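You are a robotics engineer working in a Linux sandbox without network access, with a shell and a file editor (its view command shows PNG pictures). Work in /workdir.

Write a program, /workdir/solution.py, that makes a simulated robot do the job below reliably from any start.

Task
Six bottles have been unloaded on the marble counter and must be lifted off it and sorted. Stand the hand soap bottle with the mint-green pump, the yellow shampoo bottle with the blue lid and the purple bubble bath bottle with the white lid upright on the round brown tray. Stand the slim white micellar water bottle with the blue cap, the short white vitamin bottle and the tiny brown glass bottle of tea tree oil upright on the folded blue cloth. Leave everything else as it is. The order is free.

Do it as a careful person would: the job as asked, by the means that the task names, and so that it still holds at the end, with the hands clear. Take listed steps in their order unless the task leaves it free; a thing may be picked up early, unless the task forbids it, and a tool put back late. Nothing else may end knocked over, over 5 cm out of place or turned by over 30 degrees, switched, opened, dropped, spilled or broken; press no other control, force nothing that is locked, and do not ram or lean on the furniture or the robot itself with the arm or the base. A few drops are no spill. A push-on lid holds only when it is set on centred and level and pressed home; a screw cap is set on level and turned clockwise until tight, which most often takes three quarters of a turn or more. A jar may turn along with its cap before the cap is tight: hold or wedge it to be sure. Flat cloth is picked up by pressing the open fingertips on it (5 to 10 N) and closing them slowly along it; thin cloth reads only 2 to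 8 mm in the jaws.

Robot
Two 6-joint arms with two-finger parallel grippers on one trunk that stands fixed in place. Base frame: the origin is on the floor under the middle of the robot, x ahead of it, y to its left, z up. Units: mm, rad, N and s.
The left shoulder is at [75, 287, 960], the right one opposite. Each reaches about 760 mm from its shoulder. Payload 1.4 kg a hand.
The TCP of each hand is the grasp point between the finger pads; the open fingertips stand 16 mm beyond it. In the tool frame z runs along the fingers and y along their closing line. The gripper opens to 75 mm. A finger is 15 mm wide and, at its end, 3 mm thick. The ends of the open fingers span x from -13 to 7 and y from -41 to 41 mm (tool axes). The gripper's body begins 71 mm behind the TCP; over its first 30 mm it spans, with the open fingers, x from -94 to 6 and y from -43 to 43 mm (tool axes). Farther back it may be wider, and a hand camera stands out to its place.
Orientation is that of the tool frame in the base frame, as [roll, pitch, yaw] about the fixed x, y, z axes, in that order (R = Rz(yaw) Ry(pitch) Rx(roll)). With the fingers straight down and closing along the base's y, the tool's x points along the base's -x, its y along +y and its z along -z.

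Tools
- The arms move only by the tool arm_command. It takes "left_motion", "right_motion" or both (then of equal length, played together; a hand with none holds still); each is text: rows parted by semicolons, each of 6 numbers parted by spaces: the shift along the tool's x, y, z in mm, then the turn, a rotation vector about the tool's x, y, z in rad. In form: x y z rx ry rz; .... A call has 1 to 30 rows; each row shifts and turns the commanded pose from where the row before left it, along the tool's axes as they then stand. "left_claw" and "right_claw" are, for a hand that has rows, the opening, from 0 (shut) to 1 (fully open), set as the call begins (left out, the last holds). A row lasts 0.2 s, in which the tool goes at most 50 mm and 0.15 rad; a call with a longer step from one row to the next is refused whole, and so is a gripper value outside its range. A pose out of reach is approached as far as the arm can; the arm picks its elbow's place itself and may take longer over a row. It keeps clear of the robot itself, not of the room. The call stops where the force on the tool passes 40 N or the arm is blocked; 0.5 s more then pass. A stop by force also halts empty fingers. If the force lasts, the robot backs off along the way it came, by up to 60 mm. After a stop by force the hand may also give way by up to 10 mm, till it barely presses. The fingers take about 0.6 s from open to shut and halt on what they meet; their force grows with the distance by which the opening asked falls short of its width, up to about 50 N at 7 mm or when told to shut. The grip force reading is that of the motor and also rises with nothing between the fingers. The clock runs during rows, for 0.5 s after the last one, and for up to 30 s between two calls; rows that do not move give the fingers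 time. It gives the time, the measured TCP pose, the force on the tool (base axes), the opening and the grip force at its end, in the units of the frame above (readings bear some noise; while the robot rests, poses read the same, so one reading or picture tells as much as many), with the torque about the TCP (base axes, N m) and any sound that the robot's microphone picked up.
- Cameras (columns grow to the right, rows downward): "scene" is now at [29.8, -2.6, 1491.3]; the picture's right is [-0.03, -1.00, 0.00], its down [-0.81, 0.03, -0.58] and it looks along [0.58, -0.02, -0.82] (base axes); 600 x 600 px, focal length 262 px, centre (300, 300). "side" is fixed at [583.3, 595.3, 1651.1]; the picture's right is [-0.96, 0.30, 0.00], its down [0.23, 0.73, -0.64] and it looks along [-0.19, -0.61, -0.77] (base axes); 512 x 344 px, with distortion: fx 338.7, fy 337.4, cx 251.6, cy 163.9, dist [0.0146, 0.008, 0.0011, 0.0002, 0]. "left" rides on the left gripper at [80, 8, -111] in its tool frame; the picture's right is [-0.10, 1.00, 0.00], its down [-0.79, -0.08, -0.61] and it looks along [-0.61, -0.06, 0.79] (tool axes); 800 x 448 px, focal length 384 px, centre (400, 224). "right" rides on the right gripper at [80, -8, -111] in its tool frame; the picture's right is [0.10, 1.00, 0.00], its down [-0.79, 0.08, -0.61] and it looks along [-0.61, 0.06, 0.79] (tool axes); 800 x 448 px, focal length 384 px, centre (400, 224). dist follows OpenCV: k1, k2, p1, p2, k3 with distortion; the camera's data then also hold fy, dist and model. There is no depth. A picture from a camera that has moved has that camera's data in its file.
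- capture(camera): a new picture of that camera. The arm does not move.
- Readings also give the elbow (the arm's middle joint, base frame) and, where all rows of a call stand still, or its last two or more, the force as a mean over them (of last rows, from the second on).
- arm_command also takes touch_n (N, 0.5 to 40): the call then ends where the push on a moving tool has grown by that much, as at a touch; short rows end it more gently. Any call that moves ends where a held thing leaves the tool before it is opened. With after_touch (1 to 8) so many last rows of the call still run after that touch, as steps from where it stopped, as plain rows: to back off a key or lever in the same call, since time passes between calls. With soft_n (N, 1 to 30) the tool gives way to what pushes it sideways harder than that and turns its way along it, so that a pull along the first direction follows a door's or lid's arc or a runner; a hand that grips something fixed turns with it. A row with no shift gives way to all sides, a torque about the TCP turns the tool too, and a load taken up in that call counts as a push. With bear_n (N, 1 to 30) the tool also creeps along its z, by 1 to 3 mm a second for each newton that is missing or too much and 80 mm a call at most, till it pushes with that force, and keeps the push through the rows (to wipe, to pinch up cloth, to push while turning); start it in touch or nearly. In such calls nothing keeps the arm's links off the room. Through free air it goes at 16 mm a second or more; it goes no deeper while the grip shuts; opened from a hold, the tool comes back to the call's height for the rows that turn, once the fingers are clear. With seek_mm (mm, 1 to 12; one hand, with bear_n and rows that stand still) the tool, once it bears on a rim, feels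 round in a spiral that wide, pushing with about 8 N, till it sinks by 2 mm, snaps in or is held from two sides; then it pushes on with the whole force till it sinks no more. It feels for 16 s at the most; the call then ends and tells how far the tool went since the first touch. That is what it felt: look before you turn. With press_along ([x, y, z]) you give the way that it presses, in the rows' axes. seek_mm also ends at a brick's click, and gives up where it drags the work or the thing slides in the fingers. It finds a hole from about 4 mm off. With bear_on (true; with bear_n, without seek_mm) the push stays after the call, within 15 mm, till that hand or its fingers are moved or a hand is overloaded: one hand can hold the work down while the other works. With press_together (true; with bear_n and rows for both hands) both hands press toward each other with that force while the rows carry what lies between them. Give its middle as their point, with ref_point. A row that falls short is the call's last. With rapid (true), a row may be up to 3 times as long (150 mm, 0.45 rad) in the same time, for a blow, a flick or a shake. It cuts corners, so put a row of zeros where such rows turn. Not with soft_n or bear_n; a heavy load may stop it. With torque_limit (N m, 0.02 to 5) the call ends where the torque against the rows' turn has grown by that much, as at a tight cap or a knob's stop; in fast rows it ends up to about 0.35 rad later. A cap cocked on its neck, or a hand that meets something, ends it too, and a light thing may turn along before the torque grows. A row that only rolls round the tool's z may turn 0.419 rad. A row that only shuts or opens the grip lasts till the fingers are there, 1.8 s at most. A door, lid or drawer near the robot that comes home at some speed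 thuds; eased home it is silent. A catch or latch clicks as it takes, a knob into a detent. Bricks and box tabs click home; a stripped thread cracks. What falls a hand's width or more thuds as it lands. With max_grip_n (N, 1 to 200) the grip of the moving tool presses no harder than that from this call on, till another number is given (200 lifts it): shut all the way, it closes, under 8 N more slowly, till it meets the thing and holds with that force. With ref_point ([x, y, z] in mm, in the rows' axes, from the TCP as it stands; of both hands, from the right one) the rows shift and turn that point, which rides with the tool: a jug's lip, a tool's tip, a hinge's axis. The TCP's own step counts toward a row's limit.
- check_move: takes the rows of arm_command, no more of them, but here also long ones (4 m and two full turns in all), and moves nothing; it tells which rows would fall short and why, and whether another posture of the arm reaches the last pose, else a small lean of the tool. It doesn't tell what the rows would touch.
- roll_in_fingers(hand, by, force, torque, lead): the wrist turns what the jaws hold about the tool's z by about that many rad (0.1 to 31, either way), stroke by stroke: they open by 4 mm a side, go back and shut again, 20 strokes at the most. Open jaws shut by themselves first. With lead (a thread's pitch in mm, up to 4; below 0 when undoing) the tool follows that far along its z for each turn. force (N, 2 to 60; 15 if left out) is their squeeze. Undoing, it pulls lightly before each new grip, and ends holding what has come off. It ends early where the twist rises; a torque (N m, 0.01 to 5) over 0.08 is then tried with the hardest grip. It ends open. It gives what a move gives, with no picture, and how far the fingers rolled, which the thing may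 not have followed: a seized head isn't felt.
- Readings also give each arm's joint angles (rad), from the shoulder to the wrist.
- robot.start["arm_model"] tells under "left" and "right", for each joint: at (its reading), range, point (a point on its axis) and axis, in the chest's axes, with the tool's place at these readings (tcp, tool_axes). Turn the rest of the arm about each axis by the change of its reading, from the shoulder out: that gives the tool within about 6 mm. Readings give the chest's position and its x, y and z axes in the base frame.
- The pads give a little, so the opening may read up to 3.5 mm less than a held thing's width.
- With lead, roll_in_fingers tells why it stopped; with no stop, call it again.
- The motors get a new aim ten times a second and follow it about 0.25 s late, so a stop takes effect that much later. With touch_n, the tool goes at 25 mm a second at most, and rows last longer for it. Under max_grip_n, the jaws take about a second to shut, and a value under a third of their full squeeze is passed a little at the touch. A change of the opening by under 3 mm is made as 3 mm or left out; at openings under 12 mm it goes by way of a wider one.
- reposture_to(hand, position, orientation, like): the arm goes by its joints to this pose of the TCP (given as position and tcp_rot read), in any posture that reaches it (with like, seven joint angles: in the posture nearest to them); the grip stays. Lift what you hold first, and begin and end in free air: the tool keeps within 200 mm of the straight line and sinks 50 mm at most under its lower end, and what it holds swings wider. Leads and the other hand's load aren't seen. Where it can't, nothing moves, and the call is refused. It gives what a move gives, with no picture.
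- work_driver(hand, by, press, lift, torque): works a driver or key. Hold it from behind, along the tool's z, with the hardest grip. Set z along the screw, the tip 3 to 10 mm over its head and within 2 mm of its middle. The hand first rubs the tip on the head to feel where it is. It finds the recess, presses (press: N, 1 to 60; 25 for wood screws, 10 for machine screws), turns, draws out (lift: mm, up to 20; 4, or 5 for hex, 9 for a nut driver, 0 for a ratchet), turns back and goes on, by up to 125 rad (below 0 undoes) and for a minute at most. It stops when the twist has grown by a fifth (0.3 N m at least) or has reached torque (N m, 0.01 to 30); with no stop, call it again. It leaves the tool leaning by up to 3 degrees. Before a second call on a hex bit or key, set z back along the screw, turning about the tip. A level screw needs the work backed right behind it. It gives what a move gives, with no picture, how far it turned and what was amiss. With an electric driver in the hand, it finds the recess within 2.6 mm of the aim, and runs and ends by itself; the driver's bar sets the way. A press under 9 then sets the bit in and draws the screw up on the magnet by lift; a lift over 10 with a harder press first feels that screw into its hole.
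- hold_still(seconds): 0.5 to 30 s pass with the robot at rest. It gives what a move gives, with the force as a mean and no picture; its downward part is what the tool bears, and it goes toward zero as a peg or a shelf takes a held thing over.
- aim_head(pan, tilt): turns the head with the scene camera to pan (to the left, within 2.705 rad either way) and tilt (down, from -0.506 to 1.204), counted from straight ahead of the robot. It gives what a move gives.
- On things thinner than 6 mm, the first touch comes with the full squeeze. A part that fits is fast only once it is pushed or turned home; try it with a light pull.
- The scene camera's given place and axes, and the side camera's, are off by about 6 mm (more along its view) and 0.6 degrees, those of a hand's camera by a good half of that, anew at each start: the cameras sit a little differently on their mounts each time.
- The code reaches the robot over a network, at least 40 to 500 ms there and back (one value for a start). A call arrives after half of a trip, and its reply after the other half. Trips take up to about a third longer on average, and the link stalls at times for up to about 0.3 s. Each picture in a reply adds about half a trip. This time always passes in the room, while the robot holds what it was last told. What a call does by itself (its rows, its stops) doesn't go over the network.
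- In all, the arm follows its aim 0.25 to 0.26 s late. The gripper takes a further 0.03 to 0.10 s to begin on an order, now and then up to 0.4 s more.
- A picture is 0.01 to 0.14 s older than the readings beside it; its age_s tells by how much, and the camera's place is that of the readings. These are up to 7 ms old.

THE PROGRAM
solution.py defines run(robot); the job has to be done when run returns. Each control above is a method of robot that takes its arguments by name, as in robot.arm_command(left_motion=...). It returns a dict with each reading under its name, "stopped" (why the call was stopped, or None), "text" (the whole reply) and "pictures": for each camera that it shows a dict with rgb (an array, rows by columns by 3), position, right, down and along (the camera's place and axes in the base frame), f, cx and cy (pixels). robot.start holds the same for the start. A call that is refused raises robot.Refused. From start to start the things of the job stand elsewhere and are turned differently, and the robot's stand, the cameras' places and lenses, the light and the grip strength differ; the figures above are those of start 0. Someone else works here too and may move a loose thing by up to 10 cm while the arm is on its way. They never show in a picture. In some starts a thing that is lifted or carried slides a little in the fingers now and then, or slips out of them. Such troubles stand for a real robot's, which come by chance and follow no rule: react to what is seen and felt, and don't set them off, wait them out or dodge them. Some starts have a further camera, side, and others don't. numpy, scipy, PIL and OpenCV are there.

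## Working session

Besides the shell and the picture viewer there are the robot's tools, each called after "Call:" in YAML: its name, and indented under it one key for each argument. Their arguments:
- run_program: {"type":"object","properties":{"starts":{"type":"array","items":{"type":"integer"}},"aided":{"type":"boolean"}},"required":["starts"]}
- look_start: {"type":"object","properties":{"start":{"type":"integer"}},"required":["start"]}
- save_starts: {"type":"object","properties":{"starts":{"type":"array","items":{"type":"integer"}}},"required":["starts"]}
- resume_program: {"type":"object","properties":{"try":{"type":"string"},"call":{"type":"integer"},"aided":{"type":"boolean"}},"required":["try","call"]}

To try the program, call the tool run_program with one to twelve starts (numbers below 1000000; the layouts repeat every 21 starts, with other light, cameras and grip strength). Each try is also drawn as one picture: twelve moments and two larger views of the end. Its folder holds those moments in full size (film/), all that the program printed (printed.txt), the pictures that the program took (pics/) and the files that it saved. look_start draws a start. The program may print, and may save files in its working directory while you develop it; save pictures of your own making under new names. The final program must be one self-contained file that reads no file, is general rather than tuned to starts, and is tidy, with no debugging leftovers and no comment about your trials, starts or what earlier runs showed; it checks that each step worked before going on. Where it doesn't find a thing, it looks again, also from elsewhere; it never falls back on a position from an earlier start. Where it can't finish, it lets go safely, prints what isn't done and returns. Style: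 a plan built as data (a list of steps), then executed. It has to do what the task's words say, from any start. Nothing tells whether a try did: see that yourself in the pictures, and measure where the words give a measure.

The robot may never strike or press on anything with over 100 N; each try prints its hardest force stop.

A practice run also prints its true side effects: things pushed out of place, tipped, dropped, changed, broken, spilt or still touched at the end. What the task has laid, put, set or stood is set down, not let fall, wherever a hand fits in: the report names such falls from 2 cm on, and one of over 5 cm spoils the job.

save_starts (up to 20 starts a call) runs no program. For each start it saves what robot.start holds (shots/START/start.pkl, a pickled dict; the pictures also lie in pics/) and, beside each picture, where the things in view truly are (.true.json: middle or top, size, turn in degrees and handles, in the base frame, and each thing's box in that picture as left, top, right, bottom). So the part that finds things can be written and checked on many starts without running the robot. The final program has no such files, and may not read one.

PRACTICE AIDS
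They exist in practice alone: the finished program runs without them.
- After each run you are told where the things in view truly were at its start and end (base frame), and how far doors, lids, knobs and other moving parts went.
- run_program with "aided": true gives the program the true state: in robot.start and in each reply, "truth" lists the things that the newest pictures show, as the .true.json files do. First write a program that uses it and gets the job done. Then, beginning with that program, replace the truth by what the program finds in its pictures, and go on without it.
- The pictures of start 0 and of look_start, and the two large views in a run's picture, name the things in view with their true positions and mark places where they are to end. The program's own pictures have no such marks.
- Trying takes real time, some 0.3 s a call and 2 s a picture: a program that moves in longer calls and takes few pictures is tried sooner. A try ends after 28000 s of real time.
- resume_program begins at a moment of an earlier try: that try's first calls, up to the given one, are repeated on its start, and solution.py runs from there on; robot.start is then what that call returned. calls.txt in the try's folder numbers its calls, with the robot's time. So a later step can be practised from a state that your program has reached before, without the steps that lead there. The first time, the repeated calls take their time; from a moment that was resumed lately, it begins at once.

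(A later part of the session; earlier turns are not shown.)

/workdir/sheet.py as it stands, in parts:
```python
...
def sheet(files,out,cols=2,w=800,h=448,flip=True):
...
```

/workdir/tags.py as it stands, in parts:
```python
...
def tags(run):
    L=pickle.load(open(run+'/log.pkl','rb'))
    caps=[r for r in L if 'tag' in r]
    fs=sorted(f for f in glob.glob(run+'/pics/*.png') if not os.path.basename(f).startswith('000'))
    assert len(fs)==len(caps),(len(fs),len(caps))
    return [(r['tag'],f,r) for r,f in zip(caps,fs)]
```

```bash
cd /workdir && cat src/30_arm.py src/40_plan.py
```

```text
# --------------------------------------------------------------------------
# Moving an arm
# --------------------------------------------------------------------------

MAX_OPENING = 75.0
MAX_ROWS = 30


class Trouble(Exception):
    """A step did not work."""


def stance_gap(a, b):
    """Length of a move in mm, a turn counted at the hand's size."""
    d = np.asarray(b) - np.asarray(a)
    return np.maximum(np.linalg.norm(d[..., :3], axis=-1), 300 * np.linalg.norm(d[..., 3:], axis=-1))


def leg(a, b, step, ease=False):
    """Stances from a (left out) to b, at most a step apart."""
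    count = max(1, int(np.ceil(stance_gap(a, b) / step)))
    pace = np.ones(count)
    if ease and count > 1:
        pace = np.concatenate([[0.3, 0.7], pace[1:], [0.7, 0.3]])
    return a + (np.cumsum(pace) / pace.sum())[:, None] * (np.asarray(b) - a)


class Arm:
    """One arm, steered in true stances.

    The command is the wanted pose, less the pose error that the hand camera
    has shown, plus the sag under the load, plus a trim against friction.
    """

    def __init__(self, robot, side):
        self.robot, self.side = robot, side
        self.reading = robot.start
        self.error_shift, self.error_turn = np.zeros(3), np.eye(3)
        self.weight = 0.0
        self.trim = np.zeros(6)
        self.command = self.read_pose()
        self.aim = self.stance()

    def read_pose(self):
        return (np.array(self.reading[f'{self.side}_position'], float),
                Rotation.from_euler('xyz', self.reading[f'{self.side}_tcp_rot']).as_matrix())

    def pose(self):
        point, axes = self.read_pose()
        return point + axes @ self.error_shift, axes @ self.error_turn

    def stance(self):
        point, axes = self.pose()
        heading = np.arctan2(-axes[0, 1], axes[1, 1])
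        pitch = np.arctan2(axes[:, 2] @ level(heading), -axes[2, 2])
        return np.array([*point, heading - polar(self.side, point)[0], pitch])

    @property
    def opening(self):
        return self.reading[f'{self.side}_opening']

    def miss(self):
        """Shift and turn from where the tool is to where it is meant to be."""
        point, axes = self.pose()
        return np.concatenate([self.aim[:3] - point, rotvec_of(tool_axes(self.side, self.aim) @ axes.T)])

    def command_for(self, stance, weight, trim):
        axes = tool_axes(self.side, stance) @ self.error_turn.T
        point = stance[:3] - axes @ self.error_shift
        drop, tilt = sag(self.side, point, axes, weight)
        return point - drop + trim[:3], turn(trim[3:] - tilt) @ axes

    def send(self, poses, opening=None):
        """Command these tool poses, one row each."""
        poses = list(poses)
        while poses:
            rows = []
            while poses and len(rows) < MAX_ROWS:
                point, axes = self.command
                shift, spin = axes.T @ (poses[0][0] - point), rotvec_of(axes.T @ poses[0][1])
                share = 1 / max(1.0, np.linalg.norm(shift) / 45, np.linalg.norm(spin) / 0.13)
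                if share == 1:
                    poses.pop(0)
                rows.append(' '.join(f'{v * share:.5f}' for v in (*shift, *spin)))
                self.command = point + axes @ shift * share, axes @ turn(spin * share)
            arguments = {f'{self.side}_motion': ';'.join(rows)}
            if opening is not None:
                arguments[f'{self.side}_claw'] = float(np.clip(opening / MAX_OPENING, 0, 1))
            self.reading = self.robot.arm_command(**arguments)
            if self.reading['stopped']:
                self.take_up()
                raise Trouble(f"the {self.side} arm was stopped: {self.reading['stopped']}")

    def take_up(self):
        """Go on from where the tool is, after the robot gave up a command."""
        self.command = self.read_pose()
        self.aim, self.trim = self.stance(), np.zeros(6)

    def move(self, path, step=35.0, opening=None):
        """Go through the stances of a path, by at most a step per row."""
        stances = np.concatenate([leg(a, b, step, ease=True) for a, b in zip([self.aim, *path], path)])
        fade = np.linspace(1, 0, len(stances) + 1)[1:]
        trim, self.trim, self.aim = self.trim, np.zeros(6), stances[-1]
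        self.send([self.command_for(s, self.weight, trim * f) for s, f in zip(stances, fade)], opening)

    def nudge(self, stance, step=12.0):
        """Make a short move, keeping the trim."""
        stances, self.aim = leg(self.aim, stance, step), np.array(stance)
        self.send([self.command_for(s, self.weight, self.trim) for s in stances])

    def settle(self, tolerance=1.5, tries=4):
        """Trim the command until the readings agree with the aim."""
        for _ in range(tries):
            miss = self.miss()
            if np.linalg.norm(miss[:3]) < tolerance and np.linalg.norm(miss[3:]) < tolerance / 110:
                break
            self.trim = self.trim + 0.7 * miss
            self.nudge(self.aim)

    def shift_load(self, weight):
        """Take a standing thing's weight up, or hand it back, without moving."""
        weights, self.weight = np.linspace(self.weight, weight, 5)[1:], weight
        self.send([self.command_for(self.aim, w, self.trim) for w in weights])

    def jaws(self, opening, rows=2):
        self.send([self.command] * rows, opening)


# --------------------------------------------------------------------------
# Free space and the planning of one transfer
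# --------------------------------------------------------------------------

CLEAR = 22.0            # wanted gap to anything, mm
CARRY_Z = 44.0          # of a carried bottle's foot above the counter
STANDOFF = 72.0         # from the last look to the grasp
BENCH_X, BENCH_Z = 165.0, 900.0
PARK = {'left': stance_at('left', 0.65, 290, 1060, np.radians(25)),
        'right': stance_at('right', -0.1, 255, 1075, np.radians(25))}


def hand_balls(opening):
    """The hand as balls [x, y, z, radius] in the tool frame; the first 2 x 12 are the fingers."""
    finger = [(2, 13, 2), (-7, 13, 2), (1, 0, 3), (-14, 0, 3), (0, -15, 5), (-22, -15, 5), (-2, -32, 7),
              (-32, -32, 7), (-4, -55, 11), (-30, -55, 11), (-58, -58, 10), (-86, -64, 9)]
    balls = [(x, s * (opening / 2 + r), z, r) for s in (-1, 1) for x, z, r in finger]
    balls += [(x, y, -84, 14) for x in (-8, -32, -56, -80) for y in (-36, -12, 12, 36)]
    balls += [(-44, 0, z, 34) for z in (-115, -140, -165, -190, -215, -240)]
    balls += [(x, 0, -124, 10) for x in (0, 16, 32, 48, 64)]
    balls += [(89, y, -122, 19) for y in (-9, 9)]
    return np.array(balls, float)


def bottle_posts(bottle, foot):
    """A standing bottle as upright cylinders [x, y, top, radius]."""
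    rings = bottle.outline
    return [(foot[0], foot[1], foot[2] + high[0], max(low[1], high[1])) for low, high in zip(rings, rings[1:])]


def goal_posts(goal, middle):
    return [(middle[0], middle[1], COUNTER_Z + goal.rim, goal.radius)]


def gap_to_posts(points, radii, posts):
    posts = np.asarray(posts, float)
    if not len(posts):
        return np.inf
    beside = np.linalg.norm(points[..., None, :2] - posts[:, :2], axis=-1) - posts[:, 3]
    above = points[..., None, 2] - posts[:, 2]
    gap = np.where((beside > 0) & (above > 0), np.hypot(beside, above), np.maximum(beside, above))
    return (gap.min(-1) - radii).min()


@dataclass
class Room:
    """What a hand must keep clear of: bottles, and the low tray and cloth."""
    tall: list
    low: list

    def gap(self, side, path, opening=MAX_OPENING, load=None):
        """The least gap along a path; negative when it hits or leaves the reach."""
        stances = np.concatenate([path[:1]] + [leg(a, b, 15.0) for a, b in zip(path, path[1:])])
        if not reachable(side, stances).all():
            return -np.inf
        balls = hand_balls(opening)
        points = stances[:, None, :3] + np.einsum('nij,mj->nmi', tool_axes(side, stances), balls[:, :3])
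        radii = balls[:, 3]
        bench = np.maximum(points[..., 0] - BENCH_X, points[..., 2] - BENCH_Z)
        flat = min((np.minimum(points[..., 2] - COUNTER_Z, bench) - radii).min(), gap_to_posts(points, radii, self.low))
        gap = min(gap_to_posts(points, radii, self.tall), 2 * flat)
        if load is not None and self.tall:
            posts = np.array(self.tall)
            beside = np.linalg.norm(stances[:, None, :2] - posts[:, :2], axis=-1) - posts[:, 3] - load.radius
            above = stances[:, None, 2] - load.grip_z - posts[:, 2]
            gap = min(gap, np.maximum(beside, above - 12).min())
        return gap

    def route(self, side, start, end, opening=MAX_OPENING, load=None):
        """The shortest clear way among a set of detours: (gap, stances after the start)."""
        wanted = min(CLEAR, *(self.gap(side, [s], opening, load) - 2 for s in (start, end)))
        best = (-np.inf, [end])
        for path in sorted(detours(side, start, end, load is not None), key=lambda p: path_cost(p, load)):
            gap = self.gap(side, path, opening, load)
            if gap > best[0] + 1:
                best = (gap, path[1:])
            if gap >= wanted:
                break
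        return best


def path_cost(path, load):
    climb = max(s[2] for s in path) - max(path[0][2], path[-1][2])
    return stance_gap(path[:-1], path[1:]).sum() + (20 * climb if load else 0)


def detours(side, start, end, carrying):
    """Candidate paths: straight, round by way of another distance, or over the top."""
    (heading_a, far_a), (heading_b, far_b) = polar(side, start), polar(side, end)
    yield [start, end]
    if carrying:
        for rise, far in itertools.product((0, 70, 125, 190), np.arange(290, max(far_a, far_b) + 1, 45)):
            a = stance_at(side, heading_a, far, start[2] + rise, start[4], start[3])
            b = stance_at(side, heading_b, far, end[2] + rise, end[4], end[3])
            ends = [[s + [0, 0, rise, 0, 0]] if rise else [] for s in (start, end)]
            middles = [[a, b], [a], [b]]
            middles += [[stance_at(side, h, far, a[2], a[4])] for h in (heading_b - 0.25, heading_b + 0.25)]
            for middle in middles:
                yield [start, *ends[0], *middle, *ends[1], end]
        return

    def lifts(stance):
        yield []
        for back, top in itertools.product((0, 50, 110, 190), (0, 970, 1030, 1085)):
            if back or top > stance[2] + 10:
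                yield [shifted(side, stance, -back, max(0, top - stance[2]))]

    for first, last in itertools.product(lifts(start), lifts(end)):
        if first or last:
            yield [start, *first, *last, end]


@dataclass
class Transfer:
    """The stances by which one bottle gets from where it stands to its place."""
    bottle: Bottle
    grasp: np.ndarray
    place: np.ndarray
    gap: float = -np.inf
    carry: list = field(default_factory=list)


def look_stance(side, grasp):
    return shifted(side, grasp, -STANDOFF, 22)


def leave_stance(side, place, bottle):
    return shifted(side, place, -bottle.radius - 40, 14)


def release_opening(bottle):
    return min(MAX_OPENING, bottle.grip_width + 22)


def carried(stance, bottle):
    return np.array([*stance[:2], COUNTER_Z + CARRY_Z + bottle.grip_z, *stance[3:]])


def best_swing(judge):
    """The heading nearest to straight out that leaves a clear gap: (gap, swing)."""
    best = (-np.inf, 0.0)
    for swing in np.radians([0, 10, -10, 20, -20, 30, -30, 42, -42]):
        gap = min(judge(swing), CLEAR) - 8 * abs(swing)
        if gap > best[0]:
            best = (gap, swing)
        if gap >= CLEAR - 8 * abs(swing):
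            break
    return best


def plan_grasp(room, bottle, foot, pitch):
    side = bottle.side

    def stance(swing):
        return np.array([*foot[:2], foot[2] + bottle.grip_z, swing, pitch])

    gap, swing = best_swing(lambda s: room.gap(side, [look_stance(side, stance(s)), stance(s), carried(stance(s), bottle)]))
    return gap, stance(swing)


def plan_place(room, bottle, spot, pitch):
    side = bottle.side

    def stance(swing):
        return np.array([*spot[:2], spot[2] + bottle.grip_z, swing, pitch])

    gap, swing = best_swing(lambda s: room.gap(
        side, [carried(stance(s), bottle), stance(s), leave_stance(side, stance(s), bottle)], release_opening(bottle)))
    return gap, stance(swing)


def plan_transfer(room, bottle, foot, spots):
    """The transfer with the widest gaps, to one of the given spots."""
    side, best = bottle.side, None
    for rank, spot in enumerate(spots):
        pitches = [p for p in np.radians(np.arange(bottle.min_pitch, 83, 2))
                   if reachable(side, shifted(side, carried(np.array([*spot, 0, p]), bottle), 10, 8))]
        for extra, pitch in enumerate(pitches[:9:4]):
            gap_a, grasp = plan_grasp(room, bottle, foot, pitch)
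            gap_b, place = plan_place(room, bottle, spot, pitch)
            gap = min(gap_a, gap_b) - 2 * extra - rank
            if best is not None and gap <= best.gap:
                continue
            gap_c, carry = room.route(side, carried(grasp, bottle), carried(place, bottle), bottle.grip_width, bottle)
            climb = max(s[2] for s in carry) - carry[-1][2]
            gap = min(gap, gap_c) - (12 if climb > 1 else 0)
            if best is None or gap > best.gap:
                best = Transfer(bottle, grasp, place, gap, carry)
    return best


def standing_places(goal, side, middle):
    """Two places side by side at the back of a goal and one at its front."""
    heading = polar(side, middle)[0]
    return [np.array([*middle[:2], COUNTER_Z + goal.floor]) + goal.spread * level(heading + a)
            for a in np.radians([60, -60, 180])]
```

```bash
cd /workdir && cat exp3.py tags.py sheet.py t_plan.py
```

```text
import pickle,time
np.set_printoptions(precision=1,suppress=True,linewidth=200)
TN={'soap':'hand soap bottle','shampoo':'junior shampoo bottle','bubble':'bubble bath bottle','micellar':'micellar water bottle','vitamin':'pill bottle','oil':'oil dropper bottle','tray':'round tray','cloth':'folded cleaning cloth'}
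class Spy:
    def __init__(s,robot): s.r=robot; s.start=robot.start; s.Refused=robot.Refused; s.log=[]; s.T={}; s.last=robot.start; s.tag=''; s.held=None; s.upd(robot.start)
    def upd(s,r):
        for t in r.get('truth',[]):
            if 'centre' not in t: continue
            o=s.T.get(t['name'])
            if o and t['name'] not in('lid','pump collar','soap pump') and 'flip' not in t['name'] and t['name']!=TN.get(s.held) and np.linalg.norm(np.array(o['centre'])-t['centre'])>6: print('   MOVED',len(s.log),t['name'],o['centre'],t['centre'],t.get('tilt'),'at',s.tag, s.last['left_position'],s.last['right_position'])
            s.T[t['name']]=t
    def arm_command(s,**k):
        r=s.r.arm_command(**k); s.last=r; r['args']=k; s.log.append(r); s.upd(r)
        extra=[l for l in r['text'].split('\n') if not l.startswith(('left','right','chest','time','head'))]
        if extra: print('   TEXT',len(s.log),extra)
        return r
    def capture(s,camera):
        r=s.r.capture(camera=camera); q=dict(r); q['tag']=s.tag; q['cam']=camera; q['read']={k:v for k,v in s.last.items() if k not in('pictures','text','truth','arm_model')}
        q['pictures']={c:{a:b for a,b in p.items() if a!='rgb'} for c,p in r['pictures'].items()}; s.log.append(q); s.upd(r); return r
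def run(robot):
    S=Spy(robot)
    try: main(S)
    finally: pickle.dump(S.log,open('log.pkl','wb'))
def main(S):
    arms={h:Arm(S,h) for h in('left','right')}
    def cap(c,tag): S.tag=tag; S.capture(c)
    def foot(n):
        t=S.T[TN[n]]; return np.array([*t['centre'][:2],t['foot_top_z'][0]])
    def room(skip=None): return Room([p for n,b in BOTTLES.items() if n!=skip for p in bottle_posts(b,foot(n))],[p for n,g in GOALS.items() for p in goal_posts(g,foot(n))])
    def show(n,a):
        t=S.T[TN[n]]; print('   ',len(S.log),S.tag.split()[0],'tilt',t['tilt'],'foot',t['foot_top_z'][0],'rel',np.array(t['centre'])-a.pose()[0],'miss',a.miss()*[1,1,1,57,57,57],'open',a.opening)
    def goto(a,s,**k):
        g,p=room().route(a.side,a.aim,s)
        if g<12: print('   route gap',g)
        a.move(p,**k)
    L,R=arms['left'],arms['right']
    L.move([stance_at('left',-.35,285,1050,np.radians(20))]); cap('left','survey')
    L.move([stance_at('left',.15,285,1050,np.radians(20))]); cap('left','survey')
    L.move([PARK['left']])
    R.move([stance_at('right',.2,275,1085,np.radians(22))]); cap('right','survey')
    R.move([PARK['right']]); cap('scene','clear')
    todo=list(BOTTLES); used={'tray':[],'cloth':[]}; side=None
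    while todo:
        t0=time.process_time(); opts=[]
        for n in todo:
            b=BOTTLES[n]; sp=standing_places(GOALS[b.goal],b.side,foot(b.goal))
            ids=[i for i in(0,1) if i not in used[b.goal]] or [2]
            tr=plan_transfer(room(n),b,foot(n),[sp[i] for i in ids])
            if tr: opts.append((tr.gap-polar(b.side,foot(n))[1]/100+3*(b.side==side),n,tr,min(ids,key=lambda i:np.linalg.norm(sp[i][:2]-tr.place[:2]))))
        _,n,tr,slot=max(opts,key=lambda o:o[0]); b=tr.bottle; a=arms[b.side]
        print('==',n,'gap',round(tr.gap,1),'grasp',tr.grasp*[1,1,1,57.3,57.3],'place',tr.place*[1,1,1,57.3,57.3],len(tr.carry),round(time.process_time()-t0,1))
        if side and side!=b.side: goto(arms[side],PARK[side]); cap('scene','clear')
        side=b.side; todo.remove(n); used[b.goal].append(slot)
        try:
            h,r=polar(side,foot(n))
            goto(a,stance_at(side,h,max(r-150,265),1050 if side=='left' else 1085,np.radians(22)),opening=75); cap(side,'far '+n)
            for k in range(3):
                f0=foot(n); g,grasp=plan_grasp(room(n),b,f0,tr.grasp[4])
                goto(a,look_stance(side,grasp)); cap(side,'pre '+n)
                if np.linalg.norm(foot(n)-f0)<4: break
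            a.move([shifted(side,grasp,-45,8)],20); a.settle(); cap(side,'near '+n)
            a.nudge(grasp); a.settle(); cap(side,'at '+n); show(n,a); S.held=n
            a.jaws(0,3); z0=a.stance()[2]; cap(side,'shut '+n); show(n,a)
            a.shift_load(b.weight); print('    loaded',a.miss()*[1,1,1,57,57,57])
            a.move([carried(grasp,b)],12); cap(side,'lift '+n); show(n,a); a.settle(3,2)
            sp=standing_places(GOALS[b.goal],b.side,foot(b.goal))[slot]
            g,place=plan_place(room(n),b,sp,grasp[4])
            g,path=room(n).route(side,carried(grasp,b),carried(place,b),b.grip_width,b)
            a.move(path,20); cap(side,'carry '+n); show(n,a); cap('scene','carry '+n); a.settle(2.5,2)
            zs=[]
            for k in range(18):
                a.nudge(a.aim-[0,0,3,0,0]); m=a.miss(); zs.append((round(a.stance()[2]-z0-GOALS[b.goal].floor,1),round(m[2],1),round(np.degrees(a.aim[4]-a.stance()[4]),1)))
                if k>1 and m[2]<-6.5: break
            print('    ',' '.join('%s/%s/%s'%z for z in zs))
            cap(side,'down '+n); show(n,a)
            a.aim[2]=a.stance()[2]-1; a.trim[:]=0; a.shift_load(0); cap(side,'unloaded '+n); show(n,a)
            a.jaws(b.grip_width+4); a.jaws(release_opening(b)); cap(side,'open '+n); show(n,a); S.held=None
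            a.move([leave_stance(side,a.aim,b)],15); cap(side,'back '+n)
        except Trouble as e:
            print('TROUBLE',e); cap(side,'trouble '+n); cap('scene','trouble '+n); show(n,a); print(a.reading['text']); S.held=None; a.weight=0; a.jaws(75)
            a.move([shifted(side,a.aim,-80,60)])
    goto(arms[side],PARK[side]); cap('scene','end')
    for n in BOTTLES: print(n,foot(n),S.T[TN[n]]['tilt'],round(np.linalg.norm(foot(n)[:2]-foot(BOTTLES[n].goal)[:2])))
import pickle,sys,glob,os
def tags(run):
    L=pickle.load(open(run+'/log.pkl','rb'))
    caps=[r for r in L if 'tag' in r]
    fs=sorted(f for f in glob.glob(run+'/pics/*.png') if not os.path.basename(f).startswith('000'))
    assert len(fs)==len(caps),(len(fs),len(caps))
    return [(r['tag'],f,r) for r,f in zip(caps,fs)]
import cv2,numpy as np,sys,os
def sheet(files,out,cols=2,w=800,h=448,flip=True):
    o=[]
    for f in files:
        im=cv2.imread(f) if isinstance(f,str) else f
        if flip and im.shape[1]==800: im=im[::-1,::-1].copy()
        k=min(w/im.shape[1],h/im.shape[0]); im=cv2.resize(im,None,fx=k,fy=k,interpolation=cv2.INTER_AREA if k<1 else cv2.INTER_CUBIC)
        c=np.zeros((h,w,3),np.uint8); c[:im.shape[0],:im.shape[1]]=im[:h,:w]
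        if isinstance(f,str): cv2.putText(c,'/'.join(f.split('/')[-3::2])[:-4],(5,18),0,.55,(0,0,255),2)
        o.append(c)
    while len(o)%cols:o.append(o[0]*0)
    cv2.imwrite(out,np.vstack([np.hstack(o[i:i+cols]) for i in range(0,len(o),cols)]))
if __name__=='__main__':
    out=sys.argv[1];cols=int(sys.argv[2]);w=1600//cols
    sheet(sys.argv[3:],out,cols,w,int(w*.56))
exec(open('solution.py').read())
import json,glob
for s in range(21):
    th={}
    for f in glob.glob(f'shots/{s}/pics/*.true.json'):
        for t in json.load(open(f))['things']: th[t['name']]=t
    F={n:np.array([*th[v].get('centre',th[v].get('top'))[:2],800.]) for n,v in TN.items()}
    def room(skip=None): return Room([p for n,b in BOTTLES.items() if n!=skip for p in bottle_posts(b,F[n])],[p for n,g in GOALS.items() for p in goal_posts(g,F[n])])
    todo=list(BOTTLES); used={'tray':[],'cloth':[]}; side=None; t0=time.time(); out=[]
    while todo:
        opts=[]
        for n in todo:
            b=BOTTLES[n]; sp=standing_places(GOALS[b.goal],b.side,F[b.goal])
            ids=[i for i in(0,1) if i not in used[b.goal]] or [2]
            tr=plan_transfer(room(n),b,F[n],[sp[i] for i in ids])
            if tr: opts.append((tr.gap-polar(b.side,F[n])[1]/100+3*(b.side==side),n,tr,min(ids,key=lambda i:np.linalg.norm(sp[i][:2]-tr.place[:2]))))
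        _,n,tr,slot=max(opts,key=lambda o:o[0]); b=tr.bottle; side=b.side; todo.remove(n); used[b.goal].append(slot)
        F[n]=tr.place[:3]-[0,0,b.grip_z]
        out.append('%s g%.0f p%.0f s%.0f/%.0f n%d h%.0f'%(n[:4],tr.gap,np.degrees(tr.grasp[4]),np.degrees(tr.grasp[3]),np.degrees(tr.place[3]),len(tr.carry),max(c[2] for c in tr.carry)-tr.carry[-1][2]))
    print(s,round(time.time()-t0,1),' | '.join(out))
```

```bash
cd /workdir && cut -c1-260 runs/005_start1/printed.txt | head -120
```

```text
== vitamin gap 22.0 grasp [417. 201. 848.   0.  46.] place [656.4  98.1 868.    0.   46. ] 1 0.5
    19 at tilt 0 foot 800.0 rel [ 0.1 -0.5 -0.1] miss [ 0.1 -0.5 -0.1 -0.1 -0.1 -0.2] open 75.0
    21 shut tilt 0 foot 800.0 rel [-0.7 -0.3  0.3] miss [-0.7 -0.3  0.3 -0.1 -0.1  0.1] open 50.8
    loaded [-1.5  0.4  0.2  0.1 -0.   0.2]
    24 lift tilt 1 foot 838.0 rel [-1.1  0.1 -0.5] miss [ 2.9 -0.9  5.5 -0.1 -0.7  0.2] open 50.6
    28 carry tilt 1 foot 848.0 rel [-0.7  0.3 -1.5] miss [-0.3 -2.6 -5.5  0.4  0.9 -0.2] open 50.8
     25.3/-4.0/-0.0 21.8/-3.5/0.3 19.6/-4.3/0.2 14.5/-2.2/0.5 10.8/-1.5/0.5 10.5/-4.2/0.1 9.7/-6.4/0.1 6.0/-5.7/0.1 2.0/-4.7/-0.0 2.1/-7.8/-0.3
    42 down tilt 0 foot 820.0 rel [-0.5 -0.1 -1.8] miss [-2.1  2.  -7.8  0.1  0.3  0.1] open 50.6
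    44 unloaded tilt 1 foot 820.0 rel [-1.5 -1.2 -1.8] miss [-2.1  0.9 -1.   0.2  0.8 -0. ] open 50.6
    47 open tilt 0 foot 820.0 rel [ 0.6 -1.7  0.2] miss [-1.   0.4  1.   0.2  0.5  0. ] open 73.7
== bubble gap 22.0 grasp [ 424. -177.  969.    0.   52.] place [ 650.3 -131.4  973.     0.    52. ] 1 0.3
    61 at tilt 0 foot 800.0 rel [ -0.4  -0.7 -81.4] miss [-0.4 -0.7 -0.4 -0.2  0.1  0. ] open 75.0
    63 shut tilt 1 foot 800.0 rel [ -0.3  -2.2 -81.7] miss [-0.3 -2.2 -0.7 -0.5  0.1 -0.1] open 38.3
    loaded [-2.8 -1.5 -1.5 -0.2  0.3  0. ]
    66 lift tilt 2 foot 837.0 rel [ -0.5  -5.2 -82.2] miss [-0.5 -1.2  4.8 -0.2 -0.2 -0.1] open 38.1
    69 carry tilt 2 foot 850.0 rel [  0.2   0.2 -82.9] miss [-0.5 -1.2 -7.9 -0.5  1.2 -0. ] open 38.1
     37.9/-1.6/0.3 33.3/0.0/0.4 31.1/-0.8/0.4 26.7/0.6/0.4 20.2/4.1/0.8 18.7/2.6/0.6 11.5/6.8/1.0 10.3/5.0/0.8 8.2/4.1/0.8 2.2/7.1/0.9 1.8/4.5/0.3 2.1/1.2/-0.3 1.9/-1.6/-0.7 1.6/-4.3/-0.8 1.9/-7.6/-1.4
    88 down tilt 2 foot 804.0 rel [ -1.1  -0.1 -83.6] miss [-5.8 -1.5 -7.6 -0.5  1.3  0.1] open 37.8
    90 unloaded tilt 2 foot 804.0 rel [ -0.7   0.2 -83. ] miss [-5.4 -1.2 -0.4 -0.6  1.1  0. ] open 37.8
    93 open tilt 0 foot 804.0 rel [  4.3  -1.3 -79.1] miss [-1.4  0.3  3.5 -0.1 -0.1  0.1] open 60.1
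== shampoo gap 22.0 grasp [ 430. -372.  987.    0.   54.] place [ 670.6 -236.8  991.     0.    54. ] 2 0.2
    105 at tilt 0 foot 800.0 rel [  0.1  -0.1 -90.1] miss [ 0.1 -0.1 -0.1  0.  -0.   0.2] open 75.0
    107 shut tilt 1 foot 800.0 rel [ -0.4  -0.2 -89.9] miss [-1.4 -0.2 -0.9 -0.4  0.2  0.2] open 40.5
    loaded [-2.2  0.1 -1.7 -0.2  0.4  0.1]
    110 lift tilt 2 foot 835.0 rel [ -2.6  -1.3 -91.1] miss [-2.6 -0.3  5.9 -0.2 -0.2  0.1] open 40.5
    113 carry tilt 2 foot 850.0 rel [  2.1  -1.3 -91. ] miss [ 0.7  2.9 -8.  -0.4  1.   0.4] open 40.5
     40.5/-4.4/-0.3 32.5/0.6/0.2 28.7/1.4/0.2 27.4/-0.3/0.1 21.6/2.5/0.4 18.2/2.9/0.4 16.8/1.3/0.3 7.4/7.7/0.8 5.3/6.8/0.7 5.5/3.6/0.4 1.7/4.4/0.5 2.0/1.1/-0.5 2.0/-1.9/-0.9 1.6/-4.5/-1.3 1.3/-7.2/-1.5
    132 down tilt 2 foot 803.0 rel [  0.4  -2.  -91.2] miss [-8.  -1.8 -7.2 -0.3  1.5 -0.3] open 40.3
    134 unloaded tilt 2 foot 803.0 rel [  0.5   0.2 -91.2] miss [-6.9  0.4 -1.  -0.3  1.3 -0. ] open 40.3
    137 open tilt 0 foot 804.0 rel [  3.9  -1.8 -88.4] miss [-3.5  1.4  2.8 -0.1  0.1  0.3] open 61.4
== soap gap 22.0 grasp [ 570. -400.  886.    0.   66.] place [ 569.1 -201.7  890.     0.    66. ] 1 0.2
    150 at tilt 0 foot 800.0 rel [  0.1  -0.3 -19.3] miss [ 0.1 -0.3 -0.3  0.1  0.1  0. ] open 75.0
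    152 shut tilt 0 foot 800.0 rel [ -0.1   1.4 -18.5] miss [-0.1  0.4 -0.5 -0.   0.1  0.3] open 63.4
    loaded [-2.5  2.3 -3.1 -0.   0.4  0.3]
    155 lift tilt 2 foot 830.0 rel [ -1.5   2.3 -22. ] miss [-0.5  0.3  9.  -0.3 -0.6  0.2] open 62.5
    158 carry tilt 2 foot 844.0 rel [  0.6  -0.2 -20.9] miss [-1.3  0.1 -2.9 -0.4  0.5  0.1] open 62.5
     40.5/-4.0/-0.0 38.2/-4.7/-0.0 35.0/-4.5/-0.0 31.3/-3.8/-0.0 28.5/-4.0/-0.1 25.7/-4.2/-0.0 23.0/-4.5/0.1 19.9/-4.4/-0.1 14.9/-2.4/-0.0 13.1/-3.6/-0.1 10.4/-3.9/-0.1 6.6/-3.1/-0.0 4.2/-3.7/-0.0 1.9/-4.4/-0.2 2.1/-7.6/-0.8
    177 down tilt 2 foot 804.0 rel [  0.7   0.1 -20.6] miss [-3.2 -0.6 -7.6 -0.3  0.8  0.1] open 62.5
    179 unloaded tilt 2 foot 804.0 rel [  1.1   0.7 -19.6] miss [-2.8 -0.   0.  -0.3  0.5  0.1] open 62.5
    182 open tilt 0 foot 804.0 rel [  3.2  -2.  -19.1] miss [-1.7  0.3  1.5 -0.1  0.1  0.2] open 74.6
== oil gap 11.8 grasp [430.   0. 834.   0.  52.] place [627.2  24.4 854.   20.   52. ] 1 0.1
    200 at tilt 0 foot 800.0 rel [ 1.  -0.2  7.1] miss [ 1.  -0.2  1.1 -0.2 -0.1  0.1] open 73.7
    202 shut tilt 1 foot 800.0 rel [ 2.  -0.3  8.2] miss [ 1.  -1.3  2.2 -0.4 -0.6  0.1] open 30.6
    loaded [ 1.3 -0.4  1.8 -0.4 -0.5  0.1]
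    205 lift tilt 1 foot 838.0 rel [ 2.1 -0.2  7.4] miss [ 2.1 -2.2  7.4 -0.5 -0.5  0. ] open 30.6
    209 carry tilt 2 foot 852.0 rel [-0.6 -2.8  9. ] miss [ 1.6  2.6 -6.   0.5  0.5  0.8] open 30.6
     28.3/-5.1/-0.2 27.6/-7.4/-0.6 23.1/-5.9/-0.5 19.6/-5.4/-0.4 16.1/-4.9/-0.4 13.4/-5.2/-0.4 10.9/-5.7/-0.4 7.4/-5.2/-0.3 6.1/-6.9/-0.5
    221 down tilt 2 foot 826.0 rel [-0.7 -1.6  8.1] miss [-1.5  0.8 -6.9  0.1  0.5 -0.1] open 30.6
    223 unloaded tilt 2 foot 821.0 rel [-0.4 -2.   8.1] miss [ 1.8 -0.6  4.  -0.2 -0.4  0.1] open 30.6
    226 open tilt 0 foot 820.0 rel [ 0.8 -0.5  7. ] miss [ 2.  -0.1  3.9 -0.2 -0.4  0.1] open 54.6
== micellar gap 22.0 grasp [563. 308. 866.   0.  48.] place [578.4  87.4 886.    0.   48. ] 1 0.0
    239 at tilt 0 foot 800.0 rel [-1.  -0.1 -0.3] miss [-1.  -0.1 -0.3  0.   0.1  0.2] open 75.0
    241 shut tilt 0 foot 800.0 rel [-0.6 -0.2  0.5] miss [-0.6 -0.2 -0.5  0.  -0.2 -0.1] open 44.4
    loaded [-2.6  1.  -0.6 -0.1 -0.1 -0. ]
    244 lift tilt 1 foot 833.0 rel [-1.2 -1.  -0.8] miss [ 1.8 -1.   9.2 -0.  -0.9 -0.3] open 44.4
    248 carry tilt 1 foot 845.0 rel [ 0.1  0.9 -0.5] miss [ 0.5 -0.7 -2.5  0.4  0.6 -0.1] open 44.4
     24.7/-4.2/-0.4 24.4/-6.9/-0.6 23.1/-8.6/-0.6
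    254 down tilt 1 foot 842.0 rel [-0.1  0.  -1.6] miss [-1.7  0.4 -8.6  0.2  0.5 -0.1] open 44.4
    256 unloaded tilt 1 foot 834.0 rel [-0.4 -0.2 -0.8] miss [ 5.  -2.8  6.8 -0.4 -1.1 -0.2] open 44.4
    259 open tilt 0 foot 820.0 rel [ -3.4   2.  -16.7] miss [ 3.  -1.6  4.9 -0.1 -0.6  0.1] open 69.5
soap [ 574. -204.  804.] 0 58
shampoo [ 678. -240.  804.] 0 69
bubble [ 656. -133.  804.] 0 63
micellar [572.  91. 820.] 0 53
vitamin [658.  96. 820.] 0 45
oil [626.  24. 820.] 0 46
```

```bash
cd /workdir && grep -h -E "MOVED|TEXT|TROUBLE" runs/005_start*/printed.txt | cut -c1-300; python3 -c "
from tags import *
T=tags('runs/005_start4')
import pprint
t,f,r=T[8]
print(t,f); pprint.pprint({k:v for k,v in r.items() if k!='text'},width=220,compact=True)
print(r['text'][:1500])
"
```

```text
shut bubble runs/005_start4/pics/024_right.png
{'cam': 'right',
 'pictures': {'right': {'age_s': 0.091,
                        'along': array([ 0.9853,  0.1706, -0.0045]),
                        'cx': 400.0,
                        'cy': 224.0,
                        'down': array([-0.0085,  0.0749,  0.9971]),
                        'f': 383.5,
                        'position': array([ 298.2, -280.9,  973.5]),
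                        'right': array([-0.1705,  0.9825, -0.0753])}},
 'read': {'args': {'right_claw': 0.0, 'right_motion': '0.00000 0.00000 0.00000 0.00000 0.00000 0.00000;0.00000 0.00000 0.00000 0.00000 0.00000 0.00000;0.00000 0.00000 0.00000 0.00000 0.00000 0.00000'},
          'chest axes': [[1.0, 0.0, 0.0], [0.0, 1.0, 0.0], [0.0, 0.0, 1.0]],
          'chest position': [-0.1, -0.1, 959.9],
          'left_contact_force': [0.4, 0.5, 0.3],
          'left_elbow': [49.9, 292.9, 1222.1],
          'left_ft_torque': [-0.01, 0.02, -0.05],
          'left_grasp_force': 0.1,
          'left_joint angles': [-0.651, -0.122, 0.0, 1.637, 1.196, 1.571, -0.003],
          'left_mean force': [1.34, 0.98, 1.4],
          'left_opening': 75.1,
          'left_position': [290.2, 475.3, 1058.8],
          'left_tcp_rot': [3.14, 0.431, -2.496],
          "right joints allow a turn about the tool's z of": [2.094, -2.094],
          'right_contact_force': [-0.4, -0.4, 0.8],
          'right_elbow': [30.0, -302.9, 1219.0],
          'right_ft_torque': [0.01, -0.05, 0.01],
          'right_grasp_force': 57.0,
          'right_joint angles': [0.112, -0.192, 0.0, 2.274, 0.148, 1.571, 0.003],
          'right_mean force': [-1.62, 0.07, -0.58],
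          'right_opening': 40.3,
          'right_position': [433.0, -257.8, 969.5],
          'right_tcp_rot': [3.138, 0.911, -3.035],
          'stopped': None,
          'time': 26.0},
 'stopped': None,
 'tag': 'shut bubble',
 'taken': '',
 'truth': [{'centre': [570.0, -400.0, 867.0], 'foot_top_z': [800.0, 935.0], 'name': 'hand soap bottle', 'size': [65.0, 65.0, 135.0], 'tilt': 0, 'yaw': -90.0},
           {'name': 'round tray', 'size': [170.0, 170.0], 'top': [630.0, -190.0, 804.0], 'yaw': -90.0},
           {'centre': [404.0, -417.0, 897.0], 'foot_top_z': [800.0, 995.0], 'name': 'junior shampoo bottle', 'size': [76.0, 44.0, 195.0], 'tilt': 0, 'yaw': -127.0},
           {'centre': [432.0, -256.0, 888.0], 'foot_top_z': [800.0, 976.0], 'name': 'bubble bath bottle', 'size': [68.0, 42.0, 175.0], 'tilt': 1, 'yaw': 47.0},
           {'centre': [430.0, 0.0, 840.0], 'foot_top_z': [800.0, 880.0], 'name': 'oil dropper bottle', 'size': [32.0, 32.0, 80.0], 'tilt': 0, 'yaw': -90.0},
           {'centre': [641.0, 166.0, 810.0], 'foot_top_z': [799.0, 821.0], 'name': 'folded cleaning cloth', 'size': [161.0, 168.0, 20.0], 'tilt': 0, 'yaw': -13.0},
           {'centre': [401.0, 143.0, 848.0], 'foot_top_z': [800.0, 896.0], 'name': 'pill bottle', 'size': [52.0, 52.0, 96.0], 'tilt': 0, 'yaw': -91.0},
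           {'centre': [488.0, 210.0, 866.0], 'foot_top_z': [800.0, 933.0], 'name': 'micellar water bottle', 'size': [48.0, 48.0, 133.0], 'tilt': 0, 'yaw': -105.0},
           {'axis': [-0.69, -0.73, 0.01],
            'centre': [431.0, -255.0, 981.0],
            'handles': [[447.0, -269.0, 978.0]],
            'moves': 'turns',
            'name': 'bubble bath bottle flip lid',
            'now': 0.0,
            'pivot': [417.0, -241.0, 977.0],
            'shut_open': [0.0, 150.0]},
           {'axis': [0.6, 0.8, 0.0],
            'centre': [404.0, -417.0, 1000.0],
            'handles': [[386.0, -403.0, 996.0]],
            'moves': 'turns',
            'name': 'junior shampoo bottle flip lid',
            'now': -0.0,
            'pivot': [420.0, -429.0, 996.0],
            'shut_open': [0.0, 150.0]},
           {'axis': [0.0, 0.0, -1.0], 'centre': [569.0, -398.0, 976.0], 'handles': [[570.0, -400.0, 993.0]], 'moves': 'slides', 'name': 'soap pump', 'now': -0.0, 'shut_open': [0.0, 12.0]},
           {'centre': [570.0, -400.0, 879.0], 'foot_top_z': [808.0, 949.0], 'name': 'pump collar', 'size': [43.0, 43.0, 141.0], 'tilt': 0, 'yaw': -90.0},
           {'centre': [630.0, -190.0, 812.0], 'foot_top_z': [800.0, 824.0], 'name': 'round tray', 'size': [278.0, 278.0, 24.0], 'tilt': 0, 'yaw': -90.0},
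           {'centre': [430.0, 0.0, 874.0], 'foot_top_z': [865.0, 883.0], 'name': 'lid', 'size': [24.0, 24.0, 18.0], 'tilt': 0, 'yaw': -90.0},
           {'centre': [488.0, 210.0, 927.0], 'foot_top_z': [918.0, 936.0], 'name': 'lid', 'size': [28.0, 28.0, 18.0], 'tilt': 0, 'yaw': -105.0},
           {'axis': [-1.0, 0.0, 0.0], 'centre': [532.0, -163.0, 657.0], 'handles': [[363.0, -163.0, 673.0]], 'moves': 'slides', 'name': 'top drawer unit drawer', 'now': 0.0, 'shut_open': [0.0, 333.0]}]}
taken
```

```bash
cd /workdir && python3 -c "
import pickle,numpy as np
L=pickle.load(open('runs/005_start4/log.pkl','rb'))
for i,r in enumerate(L[55:100]):
    t=[x for x in r.get('truth',[]) if x['name']=='bubble bath bottle']
    print(i+55,r.get('tag','move'),r.get('time'),len(r.get('truth',[])),t[0]['centre'] if t else None, r.get('right_position'))
"; head -c 1500 runs/005_start4/calls.txt; ls runs/005_start4
```

```text
55 pre shampoo None 16 [655.0, -132.0, 892.0] None
56 move 69.8 16 [655.0, -132.0, 892.0] [360.5, -403.1, 997.1]
57 move 70.8 16 [655.0, -132.0, 892.0] [362.1, -402.8, 997.3]
58 move 71.7 16 [655.0, -132.0, 892.0] [362.4, -402.9, 994.3]
59 near shampoo None 16 [655.0, -132.0, 892.0] None
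60 move 73.6 16 [655.0, -132.0, 892.0] [400.6, -415.2, 980.0]
61 move 74.5 16 [655.0, -132.0, 892.0] [404.6, -417.8, 985.0]
62 move 75.5 16 [655.0, -132.0, 892.0] [404.9, -417.4, 986.5]
63 at shampoo None 16 [655.0, -132.0, 892.0] None
64 move 77.6 16 [655.0, -132.0, 892.0] [405.1, -417.3, 986.6]
65 shut shampoo None 16 [655.0, -132.0, 892.0] None
66 move 79.4 16 [655.0, -132.0, 892.0] [406.2, -417.9, 989.0]
67 move 81.6 16 [655.0, -132.0, 892.0] [406.2, -419.2, 1023.8]
68 lift shampoo None 16 [655.0, -132.0, 892.0] None
69 move 82.8 16 [655.0, -132.0, 892.0] [404.5, -417.8, 1028.4]
70 move 88.4 16 [655.0, -132.0, 892.0] [670.8, -239.4, 1036.9]
71 carry shampoo None 16 [655.0, -132.0, 892.0] None
72 carry shampoo None 16 [655.0, -132.0, 892.0] None
73 move 90.0 16 [655.0, -132.0, 892.0] [670.6, -237.2, 1036.2]
74 move 90.9 16 [655.0, -132.0, 892.0] [671.3, -237.0, 1032.1]
75 move 91.8 16 [655.0, -132.0, 892.0] [671.3, -237.0, 1031.2]
76 move 92.8 16 [655.0, -132.0, 892.0] [670.9, -236.9, 1024.3]
77 move 93.7 16 [655.0, -132.0, 892.0] [670.4, -236.9, 1018.7]
78 move 94.6 16 [655.0, -132.0, 892.0] [671.4, -236.8, 1016.3]
79 move 95.6 16 [655.0, -132.0, 892.0] [671.9, -236.4, 1014.4]
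80 move 96.5 16 [655.0, -132.0, 892.0] [672.3, -236.4, 1011.2]
81 move 97.4 16 [655.0, -132.0, 892.0] [672.6, -236.2, 1009.0]
82 move 98.4 16 [655.0, -132.0, 892.0] [671.6, -236.4, 1001.9]
83 move 99.3 16 [655.0, -132.0, 892.0] [671.9, -236.2, 998.9]
84 move 100.2 16 [655.0, -132.0, 892.0] [672.2, -236.3, 993.3]
85 move 101.1 16 [655.0, -132.0, 892.0] [673.6, -235.9, 992.5]
86 move 102.0 16 [655.0, -132.0, 892.0] [673.9, -235.8, 992.2]
87 move 103.0 16 [655.0, -132.0, 892.0] [676.4, -235.6, 992.3]
88 move 103.9 16 [655.0, -132.0, 892.0] [677.2, -235.6, 991.8]
89 move 104.8 16 [655.0, -132.0, 892.0] [677.0, -235.7, 992.1]
90 move 105.7 16 [655.0, -132.0, 892.0] [677.6, -235.8, 992.1]
91 down shampoo None 16 [655.0, -132.0, 892.0] None
92 move 107.6 16 [655.0, -132.0, 892.0] [676.7, -236.6, 991.1]
93 unloaded shampoo None 16 [655.0, -132.0, 892.0] None
94 move 109.1 16 [655.0, -132.0, 892.0] [675.6, -236.6, 989.8]
95 move 110.5 16 [655.0, -132.0, 892.0] [675.6, -237.2, 990.0]
96 open shampoo None 16 [655.0, -132.0, 892.0] None
97 move 113.3 16 [655.0, -132.0, 892.0] [595.1, -243.9, 999.8]
98 back shampoo None 16 [655.0, -132.0, 892.0] None
99 move 117.1 16 [655.0, -132.0, 892.0] [422.6, -368.5, 1085.2]
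1 2.9 s arm_command
2 3.1 s capture
3 5.6 s arm_command
4 5.8 s capture
5 8.3 s arm_command
6 11.3 s arm_command
7 11.5 s capture
8 13.5 s arm_command
9 13.7 s capture
10 16.5 s arm_command
11 16.7 s capture
12 19.2 s arm_command
13 19.4 s capture
14 21.2 s arm_command
15 21.4 s capture
16 23.0 s arm_command
17 24.1 s arm_command
18 24.3 s capture
19 26.0 s arm_command
20 26.2 s capture
21 27.8 s arm_command
22 29.9 s arm_command
23 30.2 s capture
24 31.3 s arm_command
25 35.2 s arm_command
26 35.5 s capture
27 35.8 s capture
28 36.9 s arm_command
29 37.8 s arm_command
30 38.7 s arm_command
31 39.7 s arm_command
32 40.6 s arm_command
33 41.6 s arm_command
34 42.5 s arm_command
35 43.4 s arm_command
36 44.4 s arm_command
37 45.4 s arm_command
38 46.3 s arm_command
39 47.2 s arm_command
40 48.1 s arm_command
41 49.0 s arm_command
42 50.0 s arm_command
43 51.0 s arm_command
44 52.1 s arm_command
45 52.3 s capture
46 54.0 s arm_command
47 54.2 s capture
48 56.0 s arm_command
49 57.4 s arm_command
50 57.5 s capture
51 60.2 s arm_command
52 60.5 s capture
53 65.1 s arm_command
54 65.3 s capture
55 67.7 s arm_command
56 68.0 s capture
57 69.8 s arm_command
58 70.8 s arm_command
59 71.7 s arm_command
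60 71.9 s capture
61 73.6 s arm_command
62 74.5 s arm_command
63 75.5 s arm_command
64 75.7 s capture
65 77.6 s arm_command
66 77.8 s capture
67 79.4 s arm_command
68 81.6 s arm_command
69 81.8 s capture
70 82.8 s arm_command
71 88.4 s arm_command
72 88.6 s capture
73 88.9 s capture
74 9calls.txt
film
film.png
log.pkl
pics
printed.txt
solution.py
```

```bash
cd /workdir && python3 -c "
from tags import *
from sheet import sheet
T=tags('runs/005_start4')
print([t for t,f,r in T][:20])
sel=[f for t,f,r in T if t.split()[0] in('survey',) or t in('pre bubble','pre vitamin','pre soap','pre oil','pre micellar','pre shampoo','carry soap','carry bubble') and r['cam']!='scene' or t=='clear'][:12]
sheet(sel,'v/a.png',3,533,300)
"
```

```text
['survey', 'survey', 'survey', 'clear', 'far bubble', 'pre bubble', 'near bubble', 'at bubble', 'shut bubble', 'lift bubble', 'carry bubble', 'carry bubble', 'down bubble', 'unloaded bubble', 'open bubble', 'back bubble', 'far shampoo', 'pre shampoo', 'near shampoo', 'at shampoo']
```

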